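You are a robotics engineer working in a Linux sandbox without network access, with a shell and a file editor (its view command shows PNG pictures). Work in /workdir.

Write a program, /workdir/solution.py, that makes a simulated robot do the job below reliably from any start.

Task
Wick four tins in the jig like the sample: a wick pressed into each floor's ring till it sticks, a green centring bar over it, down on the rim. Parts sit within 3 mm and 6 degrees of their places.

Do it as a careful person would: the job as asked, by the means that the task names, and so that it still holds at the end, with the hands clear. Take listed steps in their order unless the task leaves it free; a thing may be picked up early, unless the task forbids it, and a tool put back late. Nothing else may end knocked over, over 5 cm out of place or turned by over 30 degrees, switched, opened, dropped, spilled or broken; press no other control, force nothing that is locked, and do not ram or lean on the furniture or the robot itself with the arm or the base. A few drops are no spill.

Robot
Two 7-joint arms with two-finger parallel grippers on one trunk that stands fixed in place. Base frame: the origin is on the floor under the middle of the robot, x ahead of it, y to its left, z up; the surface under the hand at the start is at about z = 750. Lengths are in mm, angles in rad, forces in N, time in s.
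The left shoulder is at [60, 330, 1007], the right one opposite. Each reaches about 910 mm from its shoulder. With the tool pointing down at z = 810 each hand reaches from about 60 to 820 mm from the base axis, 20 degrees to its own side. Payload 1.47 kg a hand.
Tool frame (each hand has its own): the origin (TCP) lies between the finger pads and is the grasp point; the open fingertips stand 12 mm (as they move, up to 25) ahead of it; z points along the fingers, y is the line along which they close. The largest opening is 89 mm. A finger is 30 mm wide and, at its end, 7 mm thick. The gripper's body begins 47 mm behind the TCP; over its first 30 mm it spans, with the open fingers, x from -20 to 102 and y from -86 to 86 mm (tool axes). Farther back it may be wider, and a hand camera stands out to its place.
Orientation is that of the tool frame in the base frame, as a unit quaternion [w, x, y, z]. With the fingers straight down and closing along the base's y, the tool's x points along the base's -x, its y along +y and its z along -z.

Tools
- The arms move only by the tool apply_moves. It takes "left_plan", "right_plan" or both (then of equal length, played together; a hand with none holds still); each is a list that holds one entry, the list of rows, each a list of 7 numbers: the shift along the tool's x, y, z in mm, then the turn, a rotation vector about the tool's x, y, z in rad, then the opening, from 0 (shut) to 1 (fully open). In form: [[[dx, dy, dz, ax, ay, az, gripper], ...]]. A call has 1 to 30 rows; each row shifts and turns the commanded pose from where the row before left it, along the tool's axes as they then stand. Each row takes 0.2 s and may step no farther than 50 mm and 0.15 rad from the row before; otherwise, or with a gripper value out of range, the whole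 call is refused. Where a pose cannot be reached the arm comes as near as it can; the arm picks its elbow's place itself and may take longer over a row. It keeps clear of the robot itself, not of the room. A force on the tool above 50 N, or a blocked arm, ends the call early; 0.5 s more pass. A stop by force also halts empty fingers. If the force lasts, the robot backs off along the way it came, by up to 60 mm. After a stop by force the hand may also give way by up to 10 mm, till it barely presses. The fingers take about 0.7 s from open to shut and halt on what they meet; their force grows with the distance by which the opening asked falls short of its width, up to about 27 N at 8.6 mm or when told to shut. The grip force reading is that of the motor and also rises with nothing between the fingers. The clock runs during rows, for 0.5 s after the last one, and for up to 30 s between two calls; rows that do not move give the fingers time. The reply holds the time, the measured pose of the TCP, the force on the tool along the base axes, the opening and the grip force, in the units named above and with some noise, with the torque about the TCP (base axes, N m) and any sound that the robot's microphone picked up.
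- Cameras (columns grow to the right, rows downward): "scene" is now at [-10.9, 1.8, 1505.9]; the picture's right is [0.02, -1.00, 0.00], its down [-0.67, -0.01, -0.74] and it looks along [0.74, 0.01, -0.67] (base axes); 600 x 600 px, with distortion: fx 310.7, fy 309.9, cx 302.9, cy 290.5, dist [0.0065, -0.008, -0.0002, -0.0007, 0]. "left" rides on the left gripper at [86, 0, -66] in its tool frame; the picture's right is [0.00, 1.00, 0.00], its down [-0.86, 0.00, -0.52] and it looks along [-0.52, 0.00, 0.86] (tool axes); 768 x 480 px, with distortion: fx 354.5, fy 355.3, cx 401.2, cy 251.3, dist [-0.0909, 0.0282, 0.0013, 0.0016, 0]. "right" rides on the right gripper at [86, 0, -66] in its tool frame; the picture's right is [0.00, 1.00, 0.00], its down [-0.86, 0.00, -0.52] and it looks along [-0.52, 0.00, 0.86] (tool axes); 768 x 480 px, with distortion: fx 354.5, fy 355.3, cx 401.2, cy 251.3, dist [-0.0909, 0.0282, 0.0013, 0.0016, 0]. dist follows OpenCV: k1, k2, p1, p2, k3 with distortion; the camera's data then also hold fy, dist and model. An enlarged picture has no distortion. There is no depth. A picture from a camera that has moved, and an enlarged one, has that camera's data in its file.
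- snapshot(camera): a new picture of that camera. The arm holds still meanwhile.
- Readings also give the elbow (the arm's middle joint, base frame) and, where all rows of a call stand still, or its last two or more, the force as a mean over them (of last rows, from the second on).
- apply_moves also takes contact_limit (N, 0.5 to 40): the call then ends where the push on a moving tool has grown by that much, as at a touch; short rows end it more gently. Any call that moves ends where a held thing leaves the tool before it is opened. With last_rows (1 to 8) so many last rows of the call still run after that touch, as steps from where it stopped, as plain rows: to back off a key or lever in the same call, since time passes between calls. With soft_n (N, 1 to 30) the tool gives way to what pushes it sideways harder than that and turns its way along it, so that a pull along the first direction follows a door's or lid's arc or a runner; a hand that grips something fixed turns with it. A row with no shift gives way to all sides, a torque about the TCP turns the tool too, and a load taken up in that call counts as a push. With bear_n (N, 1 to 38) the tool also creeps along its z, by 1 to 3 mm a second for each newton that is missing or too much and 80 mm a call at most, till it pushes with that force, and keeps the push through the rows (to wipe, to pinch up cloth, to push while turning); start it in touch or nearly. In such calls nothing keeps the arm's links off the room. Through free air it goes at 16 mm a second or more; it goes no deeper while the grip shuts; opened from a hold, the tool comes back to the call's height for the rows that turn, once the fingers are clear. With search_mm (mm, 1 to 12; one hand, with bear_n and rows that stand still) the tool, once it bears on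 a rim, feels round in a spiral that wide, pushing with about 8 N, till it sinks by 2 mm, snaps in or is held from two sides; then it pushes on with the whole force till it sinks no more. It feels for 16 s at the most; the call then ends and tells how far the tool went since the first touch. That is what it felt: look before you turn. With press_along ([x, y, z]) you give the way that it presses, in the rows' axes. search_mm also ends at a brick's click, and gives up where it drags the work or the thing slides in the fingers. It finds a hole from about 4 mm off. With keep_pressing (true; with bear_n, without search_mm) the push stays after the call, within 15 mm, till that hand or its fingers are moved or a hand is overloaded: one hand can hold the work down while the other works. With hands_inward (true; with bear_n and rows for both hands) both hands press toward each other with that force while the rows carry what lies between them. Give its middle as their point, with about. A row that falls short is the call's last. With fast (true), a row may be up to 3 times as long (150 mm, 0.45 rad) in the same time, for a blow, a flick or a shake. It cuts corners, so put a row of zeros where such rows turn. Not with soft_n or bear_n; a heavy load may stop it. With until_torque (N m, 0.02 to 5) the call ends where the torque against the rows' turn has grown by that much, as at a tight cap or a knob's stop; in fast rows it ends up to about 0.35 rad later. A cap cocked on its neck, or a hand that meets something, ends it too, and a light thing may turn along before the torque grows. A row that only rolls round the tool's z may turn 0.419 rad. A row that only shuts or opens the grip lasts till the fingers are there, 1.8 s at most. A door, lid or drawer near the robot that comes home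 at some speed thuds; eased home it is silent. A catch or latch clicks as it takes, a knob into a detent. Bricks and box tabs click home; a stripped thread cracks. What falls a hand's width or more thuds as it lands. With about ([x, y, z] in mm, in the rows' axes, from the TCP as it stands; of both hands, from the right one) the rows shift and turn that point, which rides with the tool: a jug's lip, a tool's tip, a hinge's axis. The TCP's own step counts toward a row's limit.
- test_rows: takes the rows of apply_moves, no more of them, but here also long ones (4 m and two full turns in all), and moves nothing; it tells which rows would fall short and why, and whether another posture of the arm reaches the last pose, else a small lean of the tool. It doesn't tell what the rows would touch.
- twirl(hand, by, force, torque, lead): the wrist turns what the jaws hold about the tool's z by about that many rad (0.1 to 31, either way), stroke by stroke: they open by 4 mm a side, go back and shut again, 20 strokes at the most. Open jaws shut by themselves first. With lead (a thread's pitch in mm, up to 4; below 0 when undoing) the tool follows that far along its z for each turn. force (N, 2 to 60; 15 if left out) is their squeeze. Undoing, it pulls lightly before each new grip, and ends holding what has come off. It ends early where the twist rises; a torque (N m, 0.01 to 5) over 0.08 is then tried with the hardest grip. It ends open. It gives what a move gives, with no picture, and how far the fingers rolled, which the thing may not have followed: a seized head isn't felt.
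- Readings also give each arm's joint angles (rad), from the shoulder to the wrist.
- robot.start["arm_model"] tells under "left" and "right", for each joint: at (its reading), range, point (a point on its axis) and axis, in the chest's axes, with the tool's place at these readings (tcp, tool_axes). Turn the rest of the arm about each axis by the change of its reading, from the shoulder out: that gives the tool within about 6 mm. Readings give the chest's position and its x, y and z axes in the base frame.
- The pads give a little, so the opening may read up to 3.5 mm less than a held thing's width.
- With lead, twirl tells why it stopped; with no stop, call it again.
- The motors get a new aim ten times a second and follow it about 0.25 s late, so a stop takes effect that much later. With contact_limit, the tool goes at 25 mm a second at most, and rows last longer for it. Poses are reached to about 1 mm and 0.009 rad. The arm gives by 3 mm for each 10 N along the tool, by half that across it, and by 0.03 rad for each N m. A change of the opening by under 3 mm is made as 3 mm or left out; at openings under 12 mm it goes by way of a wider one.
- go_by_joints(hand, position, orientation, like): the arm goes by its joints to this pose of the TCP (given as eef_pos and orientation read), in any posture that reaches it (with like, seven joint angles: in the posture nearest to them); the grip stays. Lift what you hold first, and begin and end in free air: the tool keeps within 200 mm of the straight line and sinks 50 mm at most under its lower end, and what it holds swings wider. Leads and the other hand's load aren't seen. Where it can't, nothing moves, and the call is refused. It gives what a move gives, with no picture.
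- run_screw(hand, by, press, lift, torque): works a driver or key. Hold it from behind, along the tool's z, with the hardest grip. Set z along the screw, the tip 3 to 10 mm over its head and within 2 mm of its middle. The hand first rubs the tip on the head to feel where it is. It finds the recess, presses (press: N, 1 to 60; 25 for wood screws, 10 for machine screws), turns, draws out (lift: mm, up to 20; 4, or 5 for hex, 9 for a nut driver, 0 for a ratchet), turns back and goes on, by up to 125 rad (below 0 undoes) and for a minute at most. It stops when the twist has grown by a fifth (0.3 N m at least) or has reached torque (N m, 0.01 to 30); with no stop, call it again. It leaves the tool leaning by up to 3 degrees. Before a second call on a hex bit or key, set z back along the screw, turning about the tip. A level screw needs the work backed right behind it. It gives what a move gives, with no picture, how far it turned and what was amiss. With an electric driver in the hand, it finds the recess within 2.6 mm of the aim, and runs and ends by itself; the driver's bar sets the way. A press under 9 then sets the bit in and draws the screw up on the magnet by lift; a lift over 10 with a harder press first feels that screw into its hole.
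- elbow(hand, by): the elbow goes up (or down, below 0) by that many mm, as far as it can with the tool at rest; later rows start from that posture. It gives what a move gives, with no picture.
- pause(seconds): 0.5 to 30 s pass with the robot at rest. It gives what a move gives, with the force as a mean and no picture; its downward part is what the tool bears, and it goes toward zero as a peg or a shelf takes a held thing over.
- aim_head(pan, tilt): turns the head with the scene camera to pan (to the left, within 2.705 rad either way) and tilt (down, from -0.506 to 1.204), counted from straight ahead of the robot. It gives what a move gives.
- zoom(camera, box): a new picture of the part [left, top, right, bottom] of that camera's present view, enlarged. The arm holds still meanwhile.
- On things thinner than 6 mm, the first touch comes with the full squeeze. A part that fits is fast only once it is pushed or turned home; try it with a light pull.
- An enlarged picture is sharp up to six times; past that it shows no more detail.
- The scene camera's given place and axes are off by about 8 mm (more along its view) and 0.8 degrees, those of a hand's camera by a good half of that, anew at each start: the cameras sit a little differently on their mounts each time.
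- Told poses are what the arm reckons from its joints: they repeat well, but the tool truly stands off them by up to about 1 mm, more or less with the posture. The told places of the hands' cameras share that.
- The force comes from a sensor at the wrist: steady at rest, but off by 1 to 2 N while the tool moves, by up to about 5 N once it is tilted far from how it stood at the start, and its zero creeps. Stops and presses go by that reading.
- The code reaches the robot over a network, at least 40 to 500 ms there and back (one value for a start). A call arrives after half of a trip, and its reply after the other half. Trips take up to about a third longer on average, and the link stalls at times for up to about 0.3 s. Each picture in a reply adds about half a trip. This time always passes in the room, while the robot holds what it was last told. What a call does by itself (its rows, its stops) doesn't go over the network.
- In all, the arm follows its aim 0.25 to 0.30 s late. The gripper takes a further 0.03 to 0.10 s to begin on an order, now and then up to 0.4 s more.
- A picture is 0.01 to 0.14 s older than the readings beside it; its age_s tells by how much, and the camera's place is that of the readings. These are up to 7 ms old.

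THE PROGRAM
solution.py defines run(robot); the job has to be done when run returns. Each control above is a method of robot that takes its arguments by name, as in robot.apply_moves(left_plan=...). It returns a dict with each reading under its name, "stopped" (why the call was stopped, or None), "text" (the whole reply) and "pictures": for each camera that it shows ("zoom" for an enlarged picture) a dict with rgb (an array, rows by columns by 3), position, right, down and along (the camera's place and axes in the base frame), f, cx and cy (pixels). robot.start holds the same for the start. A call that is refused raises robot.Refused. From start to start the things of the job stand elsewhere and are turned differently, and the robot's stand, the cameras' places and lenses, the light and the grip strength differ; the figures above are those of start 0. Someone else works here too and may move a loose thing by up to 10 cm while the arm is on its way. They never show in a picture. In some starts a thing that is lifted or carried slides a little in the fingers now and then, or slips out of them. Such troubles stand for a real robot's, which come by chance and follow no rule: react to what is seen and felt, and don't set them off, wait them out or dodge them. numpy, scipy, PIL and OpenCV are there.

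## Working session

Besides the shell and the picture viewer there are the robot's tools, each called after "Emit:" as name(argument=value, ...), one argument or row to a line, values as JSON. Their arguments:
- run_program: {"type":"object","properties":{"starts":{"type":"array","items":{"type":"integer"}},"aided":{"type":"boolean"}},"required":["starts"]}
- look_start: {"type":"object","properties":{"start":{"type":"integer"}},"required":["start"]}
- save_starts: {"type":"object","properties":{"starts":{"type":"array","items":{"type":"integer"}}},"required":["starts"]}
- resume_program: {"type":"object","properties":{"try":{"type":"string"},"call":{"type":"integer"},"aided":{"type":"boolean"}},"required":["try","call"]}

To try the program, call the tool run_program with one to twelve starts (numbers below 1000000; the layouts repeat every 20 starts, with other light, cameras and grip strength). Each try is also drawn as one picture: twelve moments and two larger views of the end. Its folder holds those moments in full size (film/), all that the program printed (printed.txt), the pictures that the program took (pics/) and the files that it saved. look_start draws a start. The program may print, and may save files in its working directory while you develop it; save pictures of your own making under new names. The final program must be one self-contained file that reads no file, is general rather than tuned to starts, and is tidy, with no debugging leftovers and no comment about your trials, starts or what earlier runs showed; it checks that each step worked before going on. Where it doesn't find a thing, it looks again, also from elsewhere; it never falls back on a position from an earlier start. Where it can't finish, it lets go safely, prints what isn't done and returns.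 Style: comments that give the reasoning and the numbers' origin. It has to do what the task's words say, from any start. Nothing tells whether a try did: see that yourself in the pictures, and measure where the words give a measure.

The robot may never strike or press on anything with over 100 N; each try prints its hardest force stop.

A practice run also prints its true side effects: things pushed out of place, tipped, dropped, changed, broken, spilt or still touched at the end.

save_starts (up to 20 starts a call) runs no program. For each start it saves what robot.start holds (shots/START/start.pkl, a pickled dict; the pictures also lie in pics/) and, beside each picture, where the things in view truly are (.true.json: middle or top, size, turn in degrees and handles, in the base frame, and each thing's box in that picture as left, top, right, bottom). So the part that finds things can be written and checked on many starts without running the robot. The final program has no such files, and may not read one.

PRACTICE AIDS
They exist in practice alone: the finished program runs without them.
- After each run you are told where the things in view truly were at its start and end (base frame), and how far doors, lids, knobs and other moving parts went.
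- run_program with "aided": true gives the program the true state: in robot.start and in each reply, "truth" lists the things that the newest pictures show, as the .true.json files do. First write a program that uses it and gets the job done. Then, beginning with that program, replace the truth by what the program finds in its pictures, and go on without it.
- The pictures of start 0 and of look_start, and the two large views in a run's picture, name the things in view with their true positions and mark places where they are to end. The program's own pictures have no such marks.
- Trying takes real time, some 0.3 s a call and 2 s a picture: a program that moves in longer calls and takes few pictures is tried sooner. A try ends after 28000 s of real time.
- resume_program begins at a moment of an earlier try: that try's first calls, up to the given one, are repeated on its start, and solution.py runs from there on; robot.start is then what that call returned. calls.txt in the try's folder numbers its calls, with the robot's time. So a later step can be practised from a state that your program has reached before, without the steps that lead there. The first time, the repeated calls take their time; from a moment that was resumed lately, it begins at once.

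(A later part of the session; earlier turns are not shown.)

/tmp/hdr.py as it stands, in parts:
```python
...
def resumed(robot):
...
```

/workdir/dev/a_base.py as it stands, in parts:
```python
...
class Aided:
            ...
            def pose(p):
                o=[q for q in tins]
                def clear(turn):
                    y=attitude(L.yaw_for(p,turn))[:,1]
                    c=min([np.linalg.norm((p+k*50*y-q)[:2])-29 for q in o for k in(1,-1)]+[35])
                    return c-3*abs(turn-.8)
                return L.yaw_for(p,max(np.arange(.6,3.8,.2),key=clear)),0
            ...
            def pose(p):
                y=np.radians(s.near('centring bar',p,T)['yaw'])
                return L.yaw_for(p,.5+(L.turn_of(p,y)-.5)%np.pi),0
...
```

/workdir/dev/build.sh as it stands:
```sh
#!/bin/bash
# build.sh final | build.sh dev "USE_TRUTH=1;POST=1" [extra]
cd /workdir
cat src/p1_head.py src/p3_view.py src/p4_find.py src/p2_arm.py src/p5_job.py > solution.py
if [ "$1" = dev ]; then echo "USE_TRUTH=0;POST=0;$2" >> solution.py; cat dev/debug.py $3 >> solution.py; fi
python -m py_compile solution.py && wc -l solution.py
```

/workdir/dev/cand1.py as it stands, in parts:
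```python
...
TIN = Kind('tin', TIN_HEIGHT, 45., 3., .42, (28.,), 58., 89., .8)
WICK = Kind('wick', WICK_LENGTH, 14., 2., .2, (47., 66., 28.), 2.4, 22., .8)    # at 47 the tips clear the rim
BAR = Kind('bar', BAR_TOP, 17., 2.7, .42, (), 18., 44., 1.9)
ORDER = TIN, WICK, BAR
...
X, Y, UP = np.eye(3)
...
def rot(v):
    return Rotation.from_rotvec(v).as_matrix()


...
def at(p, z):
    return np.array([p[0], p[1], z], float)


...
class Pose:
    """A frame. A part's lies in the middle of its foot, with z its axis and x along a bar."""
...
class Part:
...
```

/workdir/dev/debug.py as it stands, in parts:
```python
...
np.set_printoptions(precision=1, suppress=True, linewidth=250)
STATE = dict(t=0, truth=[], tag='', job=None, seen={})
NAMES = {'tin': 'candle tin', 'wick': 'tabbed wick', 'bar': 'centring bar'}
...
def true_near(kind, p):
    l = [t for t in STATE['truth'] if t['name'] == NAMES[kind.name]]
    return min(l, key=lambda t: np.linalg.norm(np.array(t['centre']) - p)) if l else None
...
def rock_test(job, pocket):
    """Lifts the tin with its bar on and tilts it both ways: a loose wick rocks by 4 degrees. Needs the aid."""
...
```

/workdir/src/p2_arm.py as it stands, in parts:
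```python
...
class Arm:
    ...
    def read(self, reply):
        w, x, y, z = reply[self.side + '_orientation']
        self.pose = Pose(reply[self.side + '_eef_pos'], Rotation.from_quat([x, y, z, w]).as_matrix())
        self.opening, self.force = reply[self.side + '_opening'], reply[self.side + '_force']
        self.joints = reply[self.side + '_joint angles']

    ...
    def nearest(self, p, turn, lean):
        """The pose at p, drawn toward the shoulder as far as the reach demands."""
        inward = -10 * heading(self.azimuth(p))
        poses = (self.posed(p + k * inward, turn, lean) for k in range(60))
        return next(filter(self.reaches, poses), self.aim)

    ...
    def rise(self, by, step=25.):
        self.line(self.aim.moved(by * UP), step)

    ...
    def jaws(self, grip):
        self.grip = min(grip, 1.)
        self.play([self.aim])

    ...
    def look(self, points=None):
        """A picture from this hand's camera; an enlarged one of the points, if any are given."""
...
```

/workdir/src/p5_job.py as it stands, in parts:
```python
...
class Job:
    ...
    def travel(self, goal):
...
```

Emit:
resume_program(
  try="075_start1110",
  call=746,
  aided=true,
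)

```text
start 1110: the program ran to its end; ended at 1168 s after 56 calls; force stops 0; side effects: none; picture: runs/076_start1110/film.png
truly, at the start (base frame, mm): wicking jig middle [663.0, 172.0, 761.0], turned -90.0 degrees; candle tin middle [509.0, 311.0, 771.0], turned 92.0 degrees; tabbed wick middle [690.0, -58.0, 796.0], turned -87.0 degrees; centring bar middle [590.0, -11.0, 758.0], turned -54.0 degrees; candle tin middle [637.0, 472.0, 771.0], turned 149.0 degrees; tabbed wick middle [692.0, -96.0, 796.0], turned -87.0 degrees; centring bar middle [531.0, -88.0, 758.0], turned 17.0 degrees; candle tin middle [510.0, 30.0, 771.0], turned 172.0 degrees; tabbed wick middle [693.0, -134.0, 796.0], turned -87.0 degrees; centring bar middle [537.0, -211.0, 758.0], turned 176.0 degrees; candle tin middle [500.0, 187.0, 771.0], turned -25.0 degrees; tabbed wick middle [695.0, -172.0, 796.0], turned -87.0 degrees; centring bar middle [686.0, -259.0, 758.0], turned 16.0 degrees; wick plate middle [690.0, -116.0, 754.0], turned -87.0 degrees
truly, at the end (base frame, mm): wicking jig middle [663.0, 172.0, 761.0], turned -90.0 degrees; candle tin middle [711.0, 124.0, 783.0], turned 82.0 degrees; tabbed wick middle [711.0, 220.0, 803.0], turned -35.0 degrees; centring bar middle [712.0, 220.0, 806.0], turned -89.0 degrees; candle tin middle [711.0, 221.0, 783.0], turned 117.0 degrees; centring bar middle [615.0, 218.0, 806.0], turned 90.0 degrees; candle tin middle [615.0, 219.0, 783.0], turned -168.0 degrees; tabbed wick middle [711.0, 124.0, 803.0], turned -42.0 degrees; centring bar middle [711.0, 124.0, 806.0], turned -90.0 degrees; candle tin middle [615.0, 124.0, 783.0], turned -25.0 degrees; centring bar middle [616.0, 125.0, 806.0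], turned 90.0 degrees; sample board middle [870.0, 143.0, 793.0], turned -90.0 degrees; record card middle [848.0, 414.0, 751.0], turned -88.0 degrees; spray head middle [975.0, 156.0, 801.0], turned -50.0 degrees; spray bottle middle [975.0, 156.0, 790.0], turned -50.0 degrees; jigger middle [973.0, 397.0, 793.0], turned -90.0 degrees
truly, parts that move: spray button slides from 0 (shut) to 4 (open) mm: -0 at the start, -0 to -0 on the way, -0 at the end
pull False [711.0, 221.0, 783.0] [711.0, 220.0, 806.0]
```

```bash
cd /workdir; for r in $(grep -l bonds runs/0[67]*/printed.txt | xargs -n1 dirname); do python - $r <<'E'
import sys,re
r=sys.argv[1]; b=re.search(r'bonds(.*)',open(r+'/printed.txt').read()).group(1).split()
last={}
for l in open(r+'/log.txt'):
    m=re.search(r'FINAL (\d) hole-stick (\[.*?\]) hole-tin (\[.*?\]) tin (\[.*?\]).*stick (\[.*?\])$',l)
    if m: last[int(m.group(1))]=m.groups()[1:]
import numpy as np
for k in sorted(last):
    hs,ht,t,s=[np.array(eval(x)) for x in last[k]]
    if k<=len(b): print(r[5:],k,b[k-1],'hole-stick',hs,f'{np.hypot(*hs):.1f}','stick',s,f'{np.hypot(*s):.1f}')
E
done | tail -70
```

```text
063_start15 1 S(0.0,0.0) hole-stick [-0.2 -0.8] 0.8 stick [-0.1  0.1] 0.1
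063_start15 2 S(0.0,0.0) hole-stick [-0.1 -0.1] 0.1 stick [ 0.2 -0.3] 0.4
063_start15 3 S(0.0,0.0) hole-stick [-0.1 -0.5] 0.5 stick [-0.2 -0.2] 0.3
063_start15 4 S(0.0,0.0) hole-stick [0.5 0.9] 1.0 stick [-1.1 -0.2] 1.1
063_start19 1 ! hole-stick [-0.1  0.1] 0.1 stick [-0.2 -0.7] 0.7
063_start19 2 S(0.0,0.0) hole-stick [-0.5 -0.3] 0.6 stick [-0.2 -0.4] 0.4
063_start19 3 S(0.0,0.0) hole-stick [-0.2 -0.3] 0.4 stick [-0.7 -0.1] 0.7
063_start19 4 S(0.0,0.0) hole-stick [ 0.1 -0.4] 0.4 stick [-0.2 -0.1] 0.2
063_start5 1 S(0.0,0.0) hole-stick [ 0.9 -0.2] 0.9 stick [-1.1  0.3] 1.1
063_start5 2 S(0.0,0.3) hole-stick [-0.8 -0.1] 0.8 stick [ 0.1 -0.2] 0.2
063_start5 3 S(0.0,0.0) hole-stick [-0.2  0.6] 0.6 stick [-0.5  0.7] 0.9
063_start5 4 S(0.3,0.0) hole-stick [-0.  -0.6] 0.6 stick [-0. -0.] 0.0
063_start59 1 S(0.3,0.0) hole-stick [-0.5  0. ] 0.5 stick [ 0.2 -0.7] 0.7
063_start59 2 S(0.0,0.0) hole-stick [-0.1  0.1] 0.1 stick [-0.   0.3] 0.3
063_start59 3 S(0.0,0.0) hole-stick [-0.4 -0. ] 0.4 stick [-0.3 -0.6] 0.7
063_start59 4 S(0.0,0.3) hole-stick [-0.5  0.4] 0.6 stick [ 0.7 -0.3] 0.8
075_start1009 1 S(0.0,0.0) hole-stick [-0.1 -0.8] 0.8 stick [-0.6 -0.8] 1.0
075_start1009 2 S(0.0,0.7) hole-stick [-0.3 -0.6] 0.7 stick [-0.2 -0.6] 0.6
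075_start1009 3 S(0.0,0.0) hole-stick [-0.5 -0. ] 0.5 stick [-0.2 -0.1] 0.2
075_start1009 4 S(0.0,0.0) hole-stick [-1.6  1. ] 1.9 stick [ 1.2 -0.1] 1.2
075_start1110 1 x(0.0,2.3) hole-stick [-1.2  0.5] 1.3 stick [ 0.6 -1.4] 1.5
075_start1110 2 S(0.3,0.0) hole-stick [-0.5 -0.5] 0.7 stick [-0.1 -0.3] 0.3
075_start1110 3 S(0.0,0.0) hole-stick [0.4 0.7] 0.8 stick [-0.6 -0.3] 0.7
075_start1110 4 S(0.0,0.0) hole-stick [ 0.2 -0.7] 0.7 stick [-0.5  0.2] 0.5
075_start120 1 S(0.0,0.3) hole-stick [-0.7 -1.1] 1.3 stick [ 0.1 -0.2] 0.2
075_start120 2 S(0.0,0.0) hole-stick [ 0.2 -0.6] 0.6 stick [0.  0.7] 0.7
075_start120 3 S(0.0,0.0) hole-stick [ 0.6 -0.5] 0.8 stick [-0.5  0. ] 0.5
075_start120 4 S(0.0,0.0) hole-stick [-0.5  0.9] 1.0 stick [0.  0.7] 0.7
075_start1211 1 S(0.3,0.0) hole-stick [-0.4 -0.2] 0.4 stick [ 0.2 -0.1] 0.2
075_start1211 2 S(0.0,0.0) hole-stick [-0.4  0.3] 0.5 stick [-0.3 -0.4] 0.5
075_start1211 3 S(0.0,0.0) hole-stick [ 0.2 -0.3] 0.4 stick [-0.2 -0.4] 0.4
075_start1211 4 S(0.0,-0.7) hole-stick [-0.2  1.4] 1.4 stick [-0.2 -0.9] 0.9
075_start1313 1 S(0.3,0.0) hole-stick [-1.2 -0.1] 1.2 stick [ 0.1 -0.1] 0.1
075_start1313 2 S(0.0,0.0) hole-stick [-0.3 -0.1] 0.3 stick [-0.1 -0.4] 0.4
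075_start1313 3 S(0.0,0.0) hole-stick [ 0.2 -0.7] 0.7 stick [-0.1 -0.3] 0.3
075_start1313 4 S(0.0,0.0) hole-stick [-0.2 -0.8] 0.8 stick [-0.3  0.9] 0.9
075_start1414 1 S(0.0,0.0) hole-stick [-0.5 -0.5] 0.7 stick [-0.1 -0.1] 0.1
075_start1414 2 S(0.0,0.3) hole-stick [ 0.1 -0.5] 0.5 stick [-0.1  0.1] 0.1
075_start1414 3 S(0.3,0.0) hole-stick [-0.2 -0.7] 0.7 stick [-0.9 -0.6] 1.1
075_start1414 4 S(0.0,0.0) hole-stick [-0.3 -0.6] 0.7 stick [-0.3 -0.5] 0.6
```

```bash
cd /workdir; python dev/resume.py 075_start1110 598 > /tmp/hdr0.py; cat > /tmp/exp.py <<'E'

def run(robot):
    job, pocket = resumed(robot); arm = job.left
    def state(tag):
        arm.look(np.array([arm.pose.p + [0, 0, -40], arm.pose.p]))
        t, w, b = (true_near(k, arm.pose.p) for k in ORDER)
        print(tag, t['centre'], t['tilt'], w['centre'], w['tilt'], b['centre'], b['tilt'], arm.force)
        return t, w, b
    state('hanging')
    VARIANT(job, arm, state)
    t, w, b = state('released')
    arm.rise(50, 20.)
    pocket.parts = {TIN: Part(TIN, Pose(at(t['centre'], pocket.floor.p[2]))), WICK: Part(WICK, Pose(at(w['centre'], 764))), BAR: Part(BAR, Pose(at(b['centre'], 797), rot(-np.pi / 2 * UP)))}
    job.hold = None
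    print(rock_test(job, pocket))
E
cat > /tmp/v.py <<'E'
def VARIANT(job, arm, state):
    arm.jaws(16 / 89)
E
cat /tmp/hdr0.py /tmp/exp.py /tmp/v.py > /tmp/hdr.py; dev/build.sh dev "" /tmp/hdr.py
```

```text
1907 solution.py
```

Emit:
resume_program(
  try="075_start1110",
  call=598,
  aided=true,
)

```text
start 1110: the program crashed; ended at 936 s after 30 calls; force stops 0; side effects: tin cup2 is still touched; picture: runs/077_start1110/film.png
truly, at the start (base frame, mm): wicking jig middle [663.0, 172.0, 761.0], turned -90.0 degrees; candle tin middle [509.0, 311.0, 771.0], turned 92.0 degrees; tabbed wick middle [690.0, -58.0, 796.0], turned -87.0 degrees; centring bar middle [590.0, -11.0, 758.0], turned -54.0 degrees; candle tin middle [637.0, 472.0, 771.0], turned 149.0 degrees; tabbed wick middle [692.0, -96.0, 796.0], turned -87.0 degrees; centring bar middle [531.0, -88.0, 758.0], turned 17.0 degrees; candle tin middle [510.0, 30.0, 771.0], turned 172.0 degrees; tabbed wick middle [693.0, -134.0, 796.0], turned -87.0 degrees; centring bar middle [537.0, -211.0, 758.0], turned 176.0 degrees; candle tin middle [500.0, 187.0, 771.0], turned -25.0 degrees; tabbed wick middle [695.0, -172.0, 796.0], turned -87.0 degrees; centring bar middle [686.0, -259.0, 758.0], turned 16.0 degrees; wick plate middle [690.0, -116.0, 754.0], turned -87.0 degrees
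truly, at the end (base frame, mm): wicking jig middle [663.0, 172.0, 761.0], turned -90.0 degrees; candle tin middle [711.0, 126.0, 783.0], turned 83.0 degrees; tabbed wick middle [712.0, 220.0, 803.0], turned -40.0 degrees; centring bar middle [712.0, 219.0, 806.0], turned -89.0 degrees; candle tin middle [711.0, 219.0, 783.0], turned 117.0 degrees; tabbed wick middle [616.0, 220.0, 803.0], turned -42.0 degrees; centring bar middle [616.0, 220.0, 806.0], turned 90.0 degrees; candle tin middle [616.0, 220.0, 783.0], turned -167.0 degrees; centring bar middle [711.0, 126.0, 806.0], turned -89.0 degrees; candle tin middle [616.0, 124.0, 783.0], turned -25.0 degrees; centring bar middle [616.0, 124.0, 806.0], turned 90.0 degrees; sample board middle [870.0, 143.0, 793.0], turned -90.0 degrees; record card middle [848.0, 414.0, 751.0], turned -88.0 degrees; spray head middle [975.0, 156.0, 801.0], turned -50.0 degrees; spray bottle middle [975.0, 156.0, 790.0], turned -50.0 degrees; wick plate middle [690.0, -113.0, 754.0], turned -87.0 degrees
truly, parts that move: spray button slides from 0 (shut) to 4 (open) mm: -0 at the start, -0 to -0 on the way, -0 at the end
hanging [711.0, 220.0, 786.0] 0 [712.0, 220.0, 806.0] 0 [712.0, 220.0, 809.0] 0 [0.4, 0.1, -0.3]
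released [711.0, 220.0, 783.0] 0 [712.0, 221.0, 803.0] 0 [712.0, 220.0, 806.0] 0 [0.3, 0.0, 0.0]
Traceback (most recent call last):
  File "solution.py", line 1905, in run
    print(rock_test(job, pocket))
          ~~~~~~~~~^^^^^^^^^^^^^
  File "solution.py", line 1812, in rock_test
    job.lower(pocket.floor.p[2] - .5, 2.5, 8.); job.let_go(tin, pocket.floor.p[2]); arm.line(job.hover(arm.aim), 20.)
    ~~~~~~~~~^^^^^^^^^^^^^^^^^^^^^^^^^^^^^^^^^
  File "solution.py", line 1757, in g
    LOG(f"{tag} ({_time.process_time() - t0:.1f}s):", after(self, r, *a) if after else '')
                                                      ~~~~~^^^^^^^^^^^^^
  File "solution.py", line 1780, in <lambda>
    _wrap('lower', lambda j, r, f, *a: f"over {r:.1f} {_held(j)} {STATE['fit']}")
                                                                  ~~~~~^^^^^^^
KeyError: 'fit'
```

```bash
cd /workdir; python - <<'E'
import json
for l in open('/workdir/runs/077_start1110/meta.jsonl'):
    m=json.loads(l)
    if m['tag']=='pm': print([(t['name'][-4:],t['tilt']) for t in m['truth'] if t['centre'][2]>850 and t['name'] in('tabbed wick','candle tin')])
E
sed -i "s/job=None, seen={})/job=None, seen={}, fit='')/" dev/debug.py
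```

```text
[('wick', 28), (' tin', 28)]
[('wick', 33), (' tin', 33)]
[('wick', 36), (' tin', 37)]
[('wick', 29), (' tin', 29)]
[('wick', 33), (' tin', 33)]
[('wick', 37), (' tin', 37)]
```

```bash
cd /workdir; python dev/resume.py 075_start1110 746 > /tmp/hdr1.py; cat > /tmp/exp1.py <<'E'

def run(robot):
    job, pocket = resumed(robot); arm = job.left; pocket = job.pockets[0]
    job.travel(arm.nearest(at(pocket.floor.p, job.table + 145), 1.9, 0)); arm.look()
    t, w, b = (true_near(k, pocket.floor.p + 30 * UP) for k in ORDER)
    print(t['centre'], w['centre'], b['centre'])
    pocket.parts = {TIN: Part(TIN, Pose(at(t['centre'], pocket.floor.p[2]))), WICK: Part(WICK, Pose(at(w['centre'], 764))), BAR: Part(BAR, Pose(at(b['centre'], 797), rot(-np.pi / 2 * UP)))}
    print(rock_test(job, pocket))
E
cat /tmp/hdr1.py /tmp/exp1.py > /tmp/hdr.py; dev/build.sh dev "" /tmp/hdr.py
```

```text
1898 solution.py
```

Emit:
resume_program(
  try="075_start1110",
  call=746,
  aided=true,
)

```text
start 1110: the program ran to its end; ended at 1130 s after 30 calls; force stops 0; side effects: none; picture: runs/078_start1110/film.png
truly, at the start (base frame, mm): wicking jig middle [663.0, 172.0, 761.0], turned -90.0 degrees; candle tin middle [509.0, 311.0, 771.0], turned 92.0 degrees; tabbed wick middle [690.0, -58.0, 796.0], turned -87.0 degrees; centring bar middle [590.0, -11.0, 758.0], turned -54.0 degrees; candle tin middle [637.0, 472.0, 771.0], turned 149.0 degrees; tabbed wick middle [692.0, -96.0, 796.0], turned -87.0 degrees; centring bar middle [531.0, -88.0, 758.0], turned 17.0 degrees; candle tin middle [510.0, 30.0, 771.0], turned 172.0 degrees; tabbed wick middle [693.0, -134.0, 796.0], turned -87.0 degrees; centring bar middle [537.0, -211.0, 758.0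], turned 176.0 degrees; candle tin middle [500.0, 187.0, 771.0], turned -25.0 degrees; tabbed wick middle [695.0, -172.0, 796.0], turned -87.0 degrees; centring bar middle [686.0, -259.0, 758.0], turned 16.0 degrees; wick plate middle [690.0, -116.0, 754.0], turned -87.0 degrees
truly, at the end (base frame, mm): wicking jig middle [663.0, 172.0, 761.0], turned -90.0 degrees; candle tin middle [711.0, 124.0, 783.0], turned 82.0 degrees; tabbed wick middle [711.0, 221.0, 803.0], turned -40.0 degrees; centring bar middle [711.0, 220.0, 806.0], turned -89.0 degrees; candle tin middle [710.0, 220.0, 783.0], turned 118.0 degrees; tabbed wick middle [615.0, 219.0, 803.0], turned -42.0 degrees; centring bar middle [615.0, 218.0, 806.0], turned 90.0 degrees; candle tin middle [615.0, 219.0, 783.0], turned -168.0 degrees; centring bar middle [711.0, 124.0, 806.0], turned -90.0 degrees; candle tin middle [615.0, 124.0, 783.0], turned -25.0 degrees; centring bar middle [616.0, 125.0, 806.0], turned 90.0 degrees; sample board middle [870.0, 143.0, 793.0], turned -90.0 degrees; record card middle [848.0, 414.0, 751.0], turned -88.0 degrees; spray head middle [975.0, 156.0, 801.0], turned -50.0 degrees; spray bottle middle [975.0, 156.0, 790.0], turned -50.0 degrees; jigger middle [973.0, 397.0, 793.0], turned -90.0 degrees
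[711.0, 220.0, 783.0] [712.0, 221.0, 803.0] [712.0, 220.0, 806.0]
S(0.0,0.0)
```

```bash
cd /workdir; f=runs/075_start1110/log.txt; sed -n '205,245p' $f | cut -c1-215; grep -h "follow_jig" $f | head -8
```

```text
    #164 l t=249.9 n=3 at=[616.5, 218.7, 807.2] F=[0.2, 0.0, 0.3] op=57.6 tl=[1, 4] M=[0.01, 0.04, 0.01] J=[-0.6  0.8  1.   1.8 -0.8  1.  -1.9] {'contact_limit': 8.0} 
lower (0.0s): over 0.1 [tin [616.7 219.7 760.5] tilt 0.2 err [ 1.7  0.6 -1.5] truetilt 0] x=[ 0.46  0.46 -0.  ] sup=1.00
    #165 PIC measure tin in its pocket
measure tin in its pocket (0.0s): [tin [616.  219.3 761. ] tilt 0.0 err [ 1.   0.3 -1. ] truetilt 0] x=[-0.7  -0.41  0.  ] sup=0.95
off_centre tin (0.1s): [-0.1, -0.4] sup=1.00
    #166 l t=251.6 n=1 at=[616.4, 218.7, 807.2] F=[0.3, 0.0, 0.2] op=65.5 tl=[1, 4] M=[0.02, 0.05, 0.0] J=[-0.6  0.8  1.   1.8 -0.8  1.  -1.9]  
    #167 l t=253.2 n=4 at=[615.4, 218.5, 879.5] F=[0.3, 0.2, 0.3] op=65.5 tl=[3, 3] M=[0.0, 0.05, 0.01] J=[-0.7  0.7  1.1  1.7 -0.7  1.2 -2. ]  
    #168 PIC measure tin in its place
measure tin in its place (0.0s): [tin [616.1 219.2 761. ] tilt 0.0 err [ 1.1  0.2 -1. ] truetilt 0] x=[-0.61 -0.5  -0.02] sup=0.98
    #169 PIC set_tin
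follow_jig (0.0s): True [664.2 172.3 771. ] yaw 0.011 x=[ 1.03  0.5  -0.  ] sup=0.89
set_tin (0.7s): 
choose_grasp tin (0.0s): left [636.8 472.9 795. ] turn 0.80 lean 0.00 jaws 89.0 goal [711.2 220.4 761. ]
    #171 l t=257.1 n=9 at=[636.3, 473.1, 879.7] F=[0.2, 0.0, 0.0] op=88.8 tl=[0, 4] M=[0.02, 0.04, 0.0] J=[-1.   0.7  1.   1.6 -0.7  1.2 -1.9]  
    #172 PIC measure tin where it was
measure tin where it was (0.0s): [tin [637.6 472.6 749. ] tilt 0.0 err [ 0.6  0.6 -1. ] truetilt 0] x=[ 0.75 -0.29  0.  ] sup=0.98
    #173 l t=258.6 n=1 at=[638.0, 472.3, 865.1] F=[0.2, 0.1, 0.1] op=88.8 tl=[0, 4] M=[0.0, 0.03, 0.01] J=[-1.   0.8  1.   1.6 -0.7  1.1 -1.9]  
    #174 l t=262.2 n=4 at=[637.5, 472.5, 795.7] F=[0.2, 0.0, 0.4] op=88.8 tl=[0, 4] M=[0.01, 0.03, 0.01] J=[-0.9  0.9  0.9  1.6 -0.8  1.  -1.9] {'contact_limit': 5} 
    #175 PIC measure tin between the fingers
measure tin between the fingers (0.0s): [tin [637.4 472.7 749. ] tilt 0.0 err [ 0.4  0.7 -1. ] truetilt 0] x=[-0.23  0.15  0.  ] sup=1.00
approach tin (0.1s): 
    #176 l t=264.6 n=1 at=[637.5, 472.7, 795.9] F=[0.1, 0.0, 0.2] op=58.0 tl=[1, 5] M=[0.01, 0.02, 0.01] J=[-0.9  0.9  0.9  1.6 -0.8  1.  -1.9]  
    #178 l t=266.1 n=1 at=[637.1, 473.0, 816.5] F=[-0.3, 0.1, -0.2] op=58.0 tl=[0, 4] M=[0.02, -0.04, 0.0] J=[-0.9  0.8  0.9  1.6 -0.7  1.1 -1.9]  
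    #180 l t=270.1 n=14 at=[712.0, 221.0, 836.4] F=[0.1, -0.3, 0.3] op=58.0 tl=[1, 2] M=[0.05, 0.02, 0.01] J=[-0.4  1.   1.   1.2 -0.8  1.3 -2.1]  
    #181 PIC check_hold
check_hold (0.0s): [tin [711.  221.  790.4] tilt 0.2 err [ 1.1  1.  -1.6] truetilt 0] first 0.98 best 0.98
    #182 l t=271.8 n=2 at=[712.5, 220.7, 836.2] F=[0.1, 0.0, -0.1] op=58.0 tl=[-1, 4] M=[0.01, 0.01, 0.01] J=[-0.4  1.   1.   1.2 -0.8  1.3 -2.1]  
    #183 l t=276.7 n=21 at=[712.3, 219.8, 814.7] F=[-0.6, 0.1, -0.1] op=58.0 tl=[3, 3] M=[-0.01, 0.01, 0.0] J=[-0.4  1.1  0.9  1.2 -0.8  1.2 -2. ] {'contact_limit': 8.0} stopped in row 21 (left hand): the force on t
lower (0.0s): over 8.2 [tin [711.4 219.8 768.7] tilt 0.1 err [ 0.4 -0.2 -0.3] truetilt 1] x=[-0.69  0.46 -0.9   0.  ] sup=0.98
!! set_tin: the tin does not go into its pocket x=[-0.69  0.46 -0.9   0.  ] sup=0.98
    #185 l t=278.3 n=1 at=[712.2, 220.0, 837.0] F=[0.6, -0.1, 0.1] op=58.0 tl=[3, 3] M=[0.03, 0.1, -0.01] J=[-0.4  1.   0.9  1.2 -0.8  1.3 -2.1]  
    #187 l t=280.9 n=7 at=[649.2, 344.1, 835.6] F=[0.5, 0.1, -0.1] op=58.0 tl=[5, 9] M=[-0.01, 0.07, 0.0] J=[-0.8  0.8  1.   1.7 -0.8  1.1 -1.9]  
    #188 l t=286.1 n=28 at=[649.9, 344.3, 796.3] F=[0.2, 0.0, 0.3] op=58.0 tl=[5, 9] M=[0.0, 0.04, 0.0] J=[-0.8  0.9  0.9  1.7 -0.8  1.  -1.9] {'contact_limit': 3.0} stopped in row 22 (left hand): the force on the t
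    #189 l t=287.3 n=1 at=[650.0, 344.4, 796.3] F=[0.1, 0.0, 0.2] op=66.0 tl=[5, 9] M=[0.02, 0.02, 0.0] J=[-0.8  0.9  0.9  1.7 -0.8  1.  -1.9]  
    #190 l t=289.1 n=5 at=[649.7, 343.9, 878.9] F=[0.1, -0.1, -0.4] op=66.0 tl=[5, 9] M=[0.04, 0.02, -0.01] J=[-0.8  0.7  1.   1.6 -0.7  1.2 -2. ]  
put_down (0.2s): 
    #191 l t=290.1 n=1 at=[649.8, 343.7, 878.8] F=[0.0, -0.2, 0.2] op=66.0 tl=[5, 9] M=[0.05, 0.01, -0.01] J=[-0.8  0.7  1.   1.6 -0.7  1.2 -2. ]  
free_hand (0.2s): 
    #193 l t=296.0 n=24 at=[586.1, 547.2, 938.8] F=[-0.4, 0.3, -0.2] op=0.0 tl=[473, 199] M=[0.0, -0.05, -0.02] J=[-0.9  0.1  0.5  2.3 -0.2  0.3  0.1]  
    #194 PIC scan
    #196 l t=298.7 n=6 at=[417.3, 495.1, 938.1] F=[0.1, -0.1, -0.3] op=0.0 tl=[466, 220] M=[0.04, 0.02, 0.02] J=[-0.7 -0.6  0.4  2.8  0.5  0.3 -0.3]  
follow_jig (0.2s): True [663.4 172.3 771. ] yaw 0.008 x=[-0.29  0.51 -0.  ] sup=0.76
follow_jig (0.0s): True [663.4 172.1 771. ] yaw 0.011 x=[ 0.08 -0.27  0.  ] sup=0.75
follow_jig (0.0s): True [663.1 171.8 771. ] yaw 0.012 x=[-0.29 -0.24  0.  ] sup=0.85
follow_jig (0.0s): True [664.2 172.3 771. ] yaw 0.011 x=[ 1.03  0.5  -0.  ] sup=0.89
follow_jig (0.2s): True [663.4 172.4 771. ] yaw 0.009 x=[-0.74  0.07 -0.  ] sup=0.86
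follow_jig (0.0s): True [663.8 171.8 771. ] yaw 0.010 x=[ 0.38 -0.6   0.  ] sup=0.97
follow_jig (0.2s): True [663.8 172.5 771. ] yaw 0.007 x=[-0.04  0.65 -0.  ] sup=0.77
follow_jig (0.2s): True [663.4 172.3 771. ] yaw 0.008 x=[-0.34 -0.16  0.  ] sup=0.79
```

```bash
cd /workdir; dev/build.sh final; python -m pyflakes solution.py 2>&1 | head; diff dev/cand1.py solution.py; cp solution.py dev/cand2.py; rm -rf dev/src_c2; cp -r src dev/src_c2; grep -n "truth\|open(\|LOG" solution.py
```

```text
1707 solution.py
python3.13: No module named pyflakes
726a727,728
> 
> 
728a731,737
> def waypoints(start, goal, step):
>     """Poses along the straight line. A row may go 50 mm and 0.15 rad at most."""
>     shift, turn = goal.p - start.p, rotvec(goal.R @ start.R.T)
>     n = int(np.ceil(max(np.linalg.norm(shift) / step, np.linalg.norm(turn) / .145, 1)))
>     return [start.moved(shift * k / n, turn * k / n) for k in range(1, n + 1)]
> 
> 
789,790c798,799
<         steps = [a.inverse() * b for a, b in zip([self.aim] + poses, poses)]
<         return {self.side + '_plan': [[[*s.p.tolist(), *rotvec(s.R).tolist(), float(self.grip)] for s in steps]]}
---
>         rows = [a.inverse() * b for a, b in zip([self.aim] + poses, poses)]
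>         return {self.side + '_plan': [[[*r.p.tolist(), *rotvec(r.R).tolist(), float(self.grip)] for r in rows]]}
801c810
<                 self.play(self.steps(poses[0], 49.) + poses[1:])
---
>                 self.play([pose for a, b in zip([self.aim] + poses, poses) for pose in waypoints(a, b, 49.)])
848,853d856
<     def steps(self, goal, step):
<         """Poses along the straight line. A row may go 50 mm and 0.15 rad at most."""
<         shift, turn = goal.p - self.aim.p, rotvec(goal.R @ self.aim.R.T)
<         n = int(np.ceil(max(np.linalg.norm(shift) / step, np.linalg.norm(turn) / .14, 1)))
<         return [self.aim.moved(shift * k / n, turn * k / n) for k in range(1, n + 1)]
< 
855c858
<         return self.play(self.steps(goal, step), **options)
---
>         return self.play(waypoints(self.aim, goal, step), **options)
871c874
<             self.play(self.steps(goal.moved(2.5 * UP, .02 * askew * goal.R[:, 0]), 10.) + [goal])
---
>             self.play(waypoints(self.aim, goal.moved(2.5 * UP, .02 * askew * goal.R[:, 0]), 10.) + [goal])
1609c1612
<         if any(thread(above * UP, 3.) for above in (tip - 10, tip - 22, BOSS + 3)):
---
>         if any(thread(above * UP, 3.) for above in (tip - 10, tip - 22)):
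1611c1614,1615
<         # The boss has 1 mm of play along the bar, so it has to go toward the tin's middle.
---
>         # The boss has 1 mm of play along the bar, so it has to go toward the tin's middle. Where it
>         # lands on the rim, it is raised clear, set over by less than that play, and tried again.
1614c1618,1619
<         for shift in off / 2, off, off + .7, off - .7, off + 1.3, off - 1.3:
---
>         for shift in off / 2, off - .8, off + .8, off - 1.6, off + 1.6:
>             thread(shift * along + (BOSS + 3.5) * UP, 3.)
1618d1622
<             thread((BOSS + 4) * UP, 3.)
```

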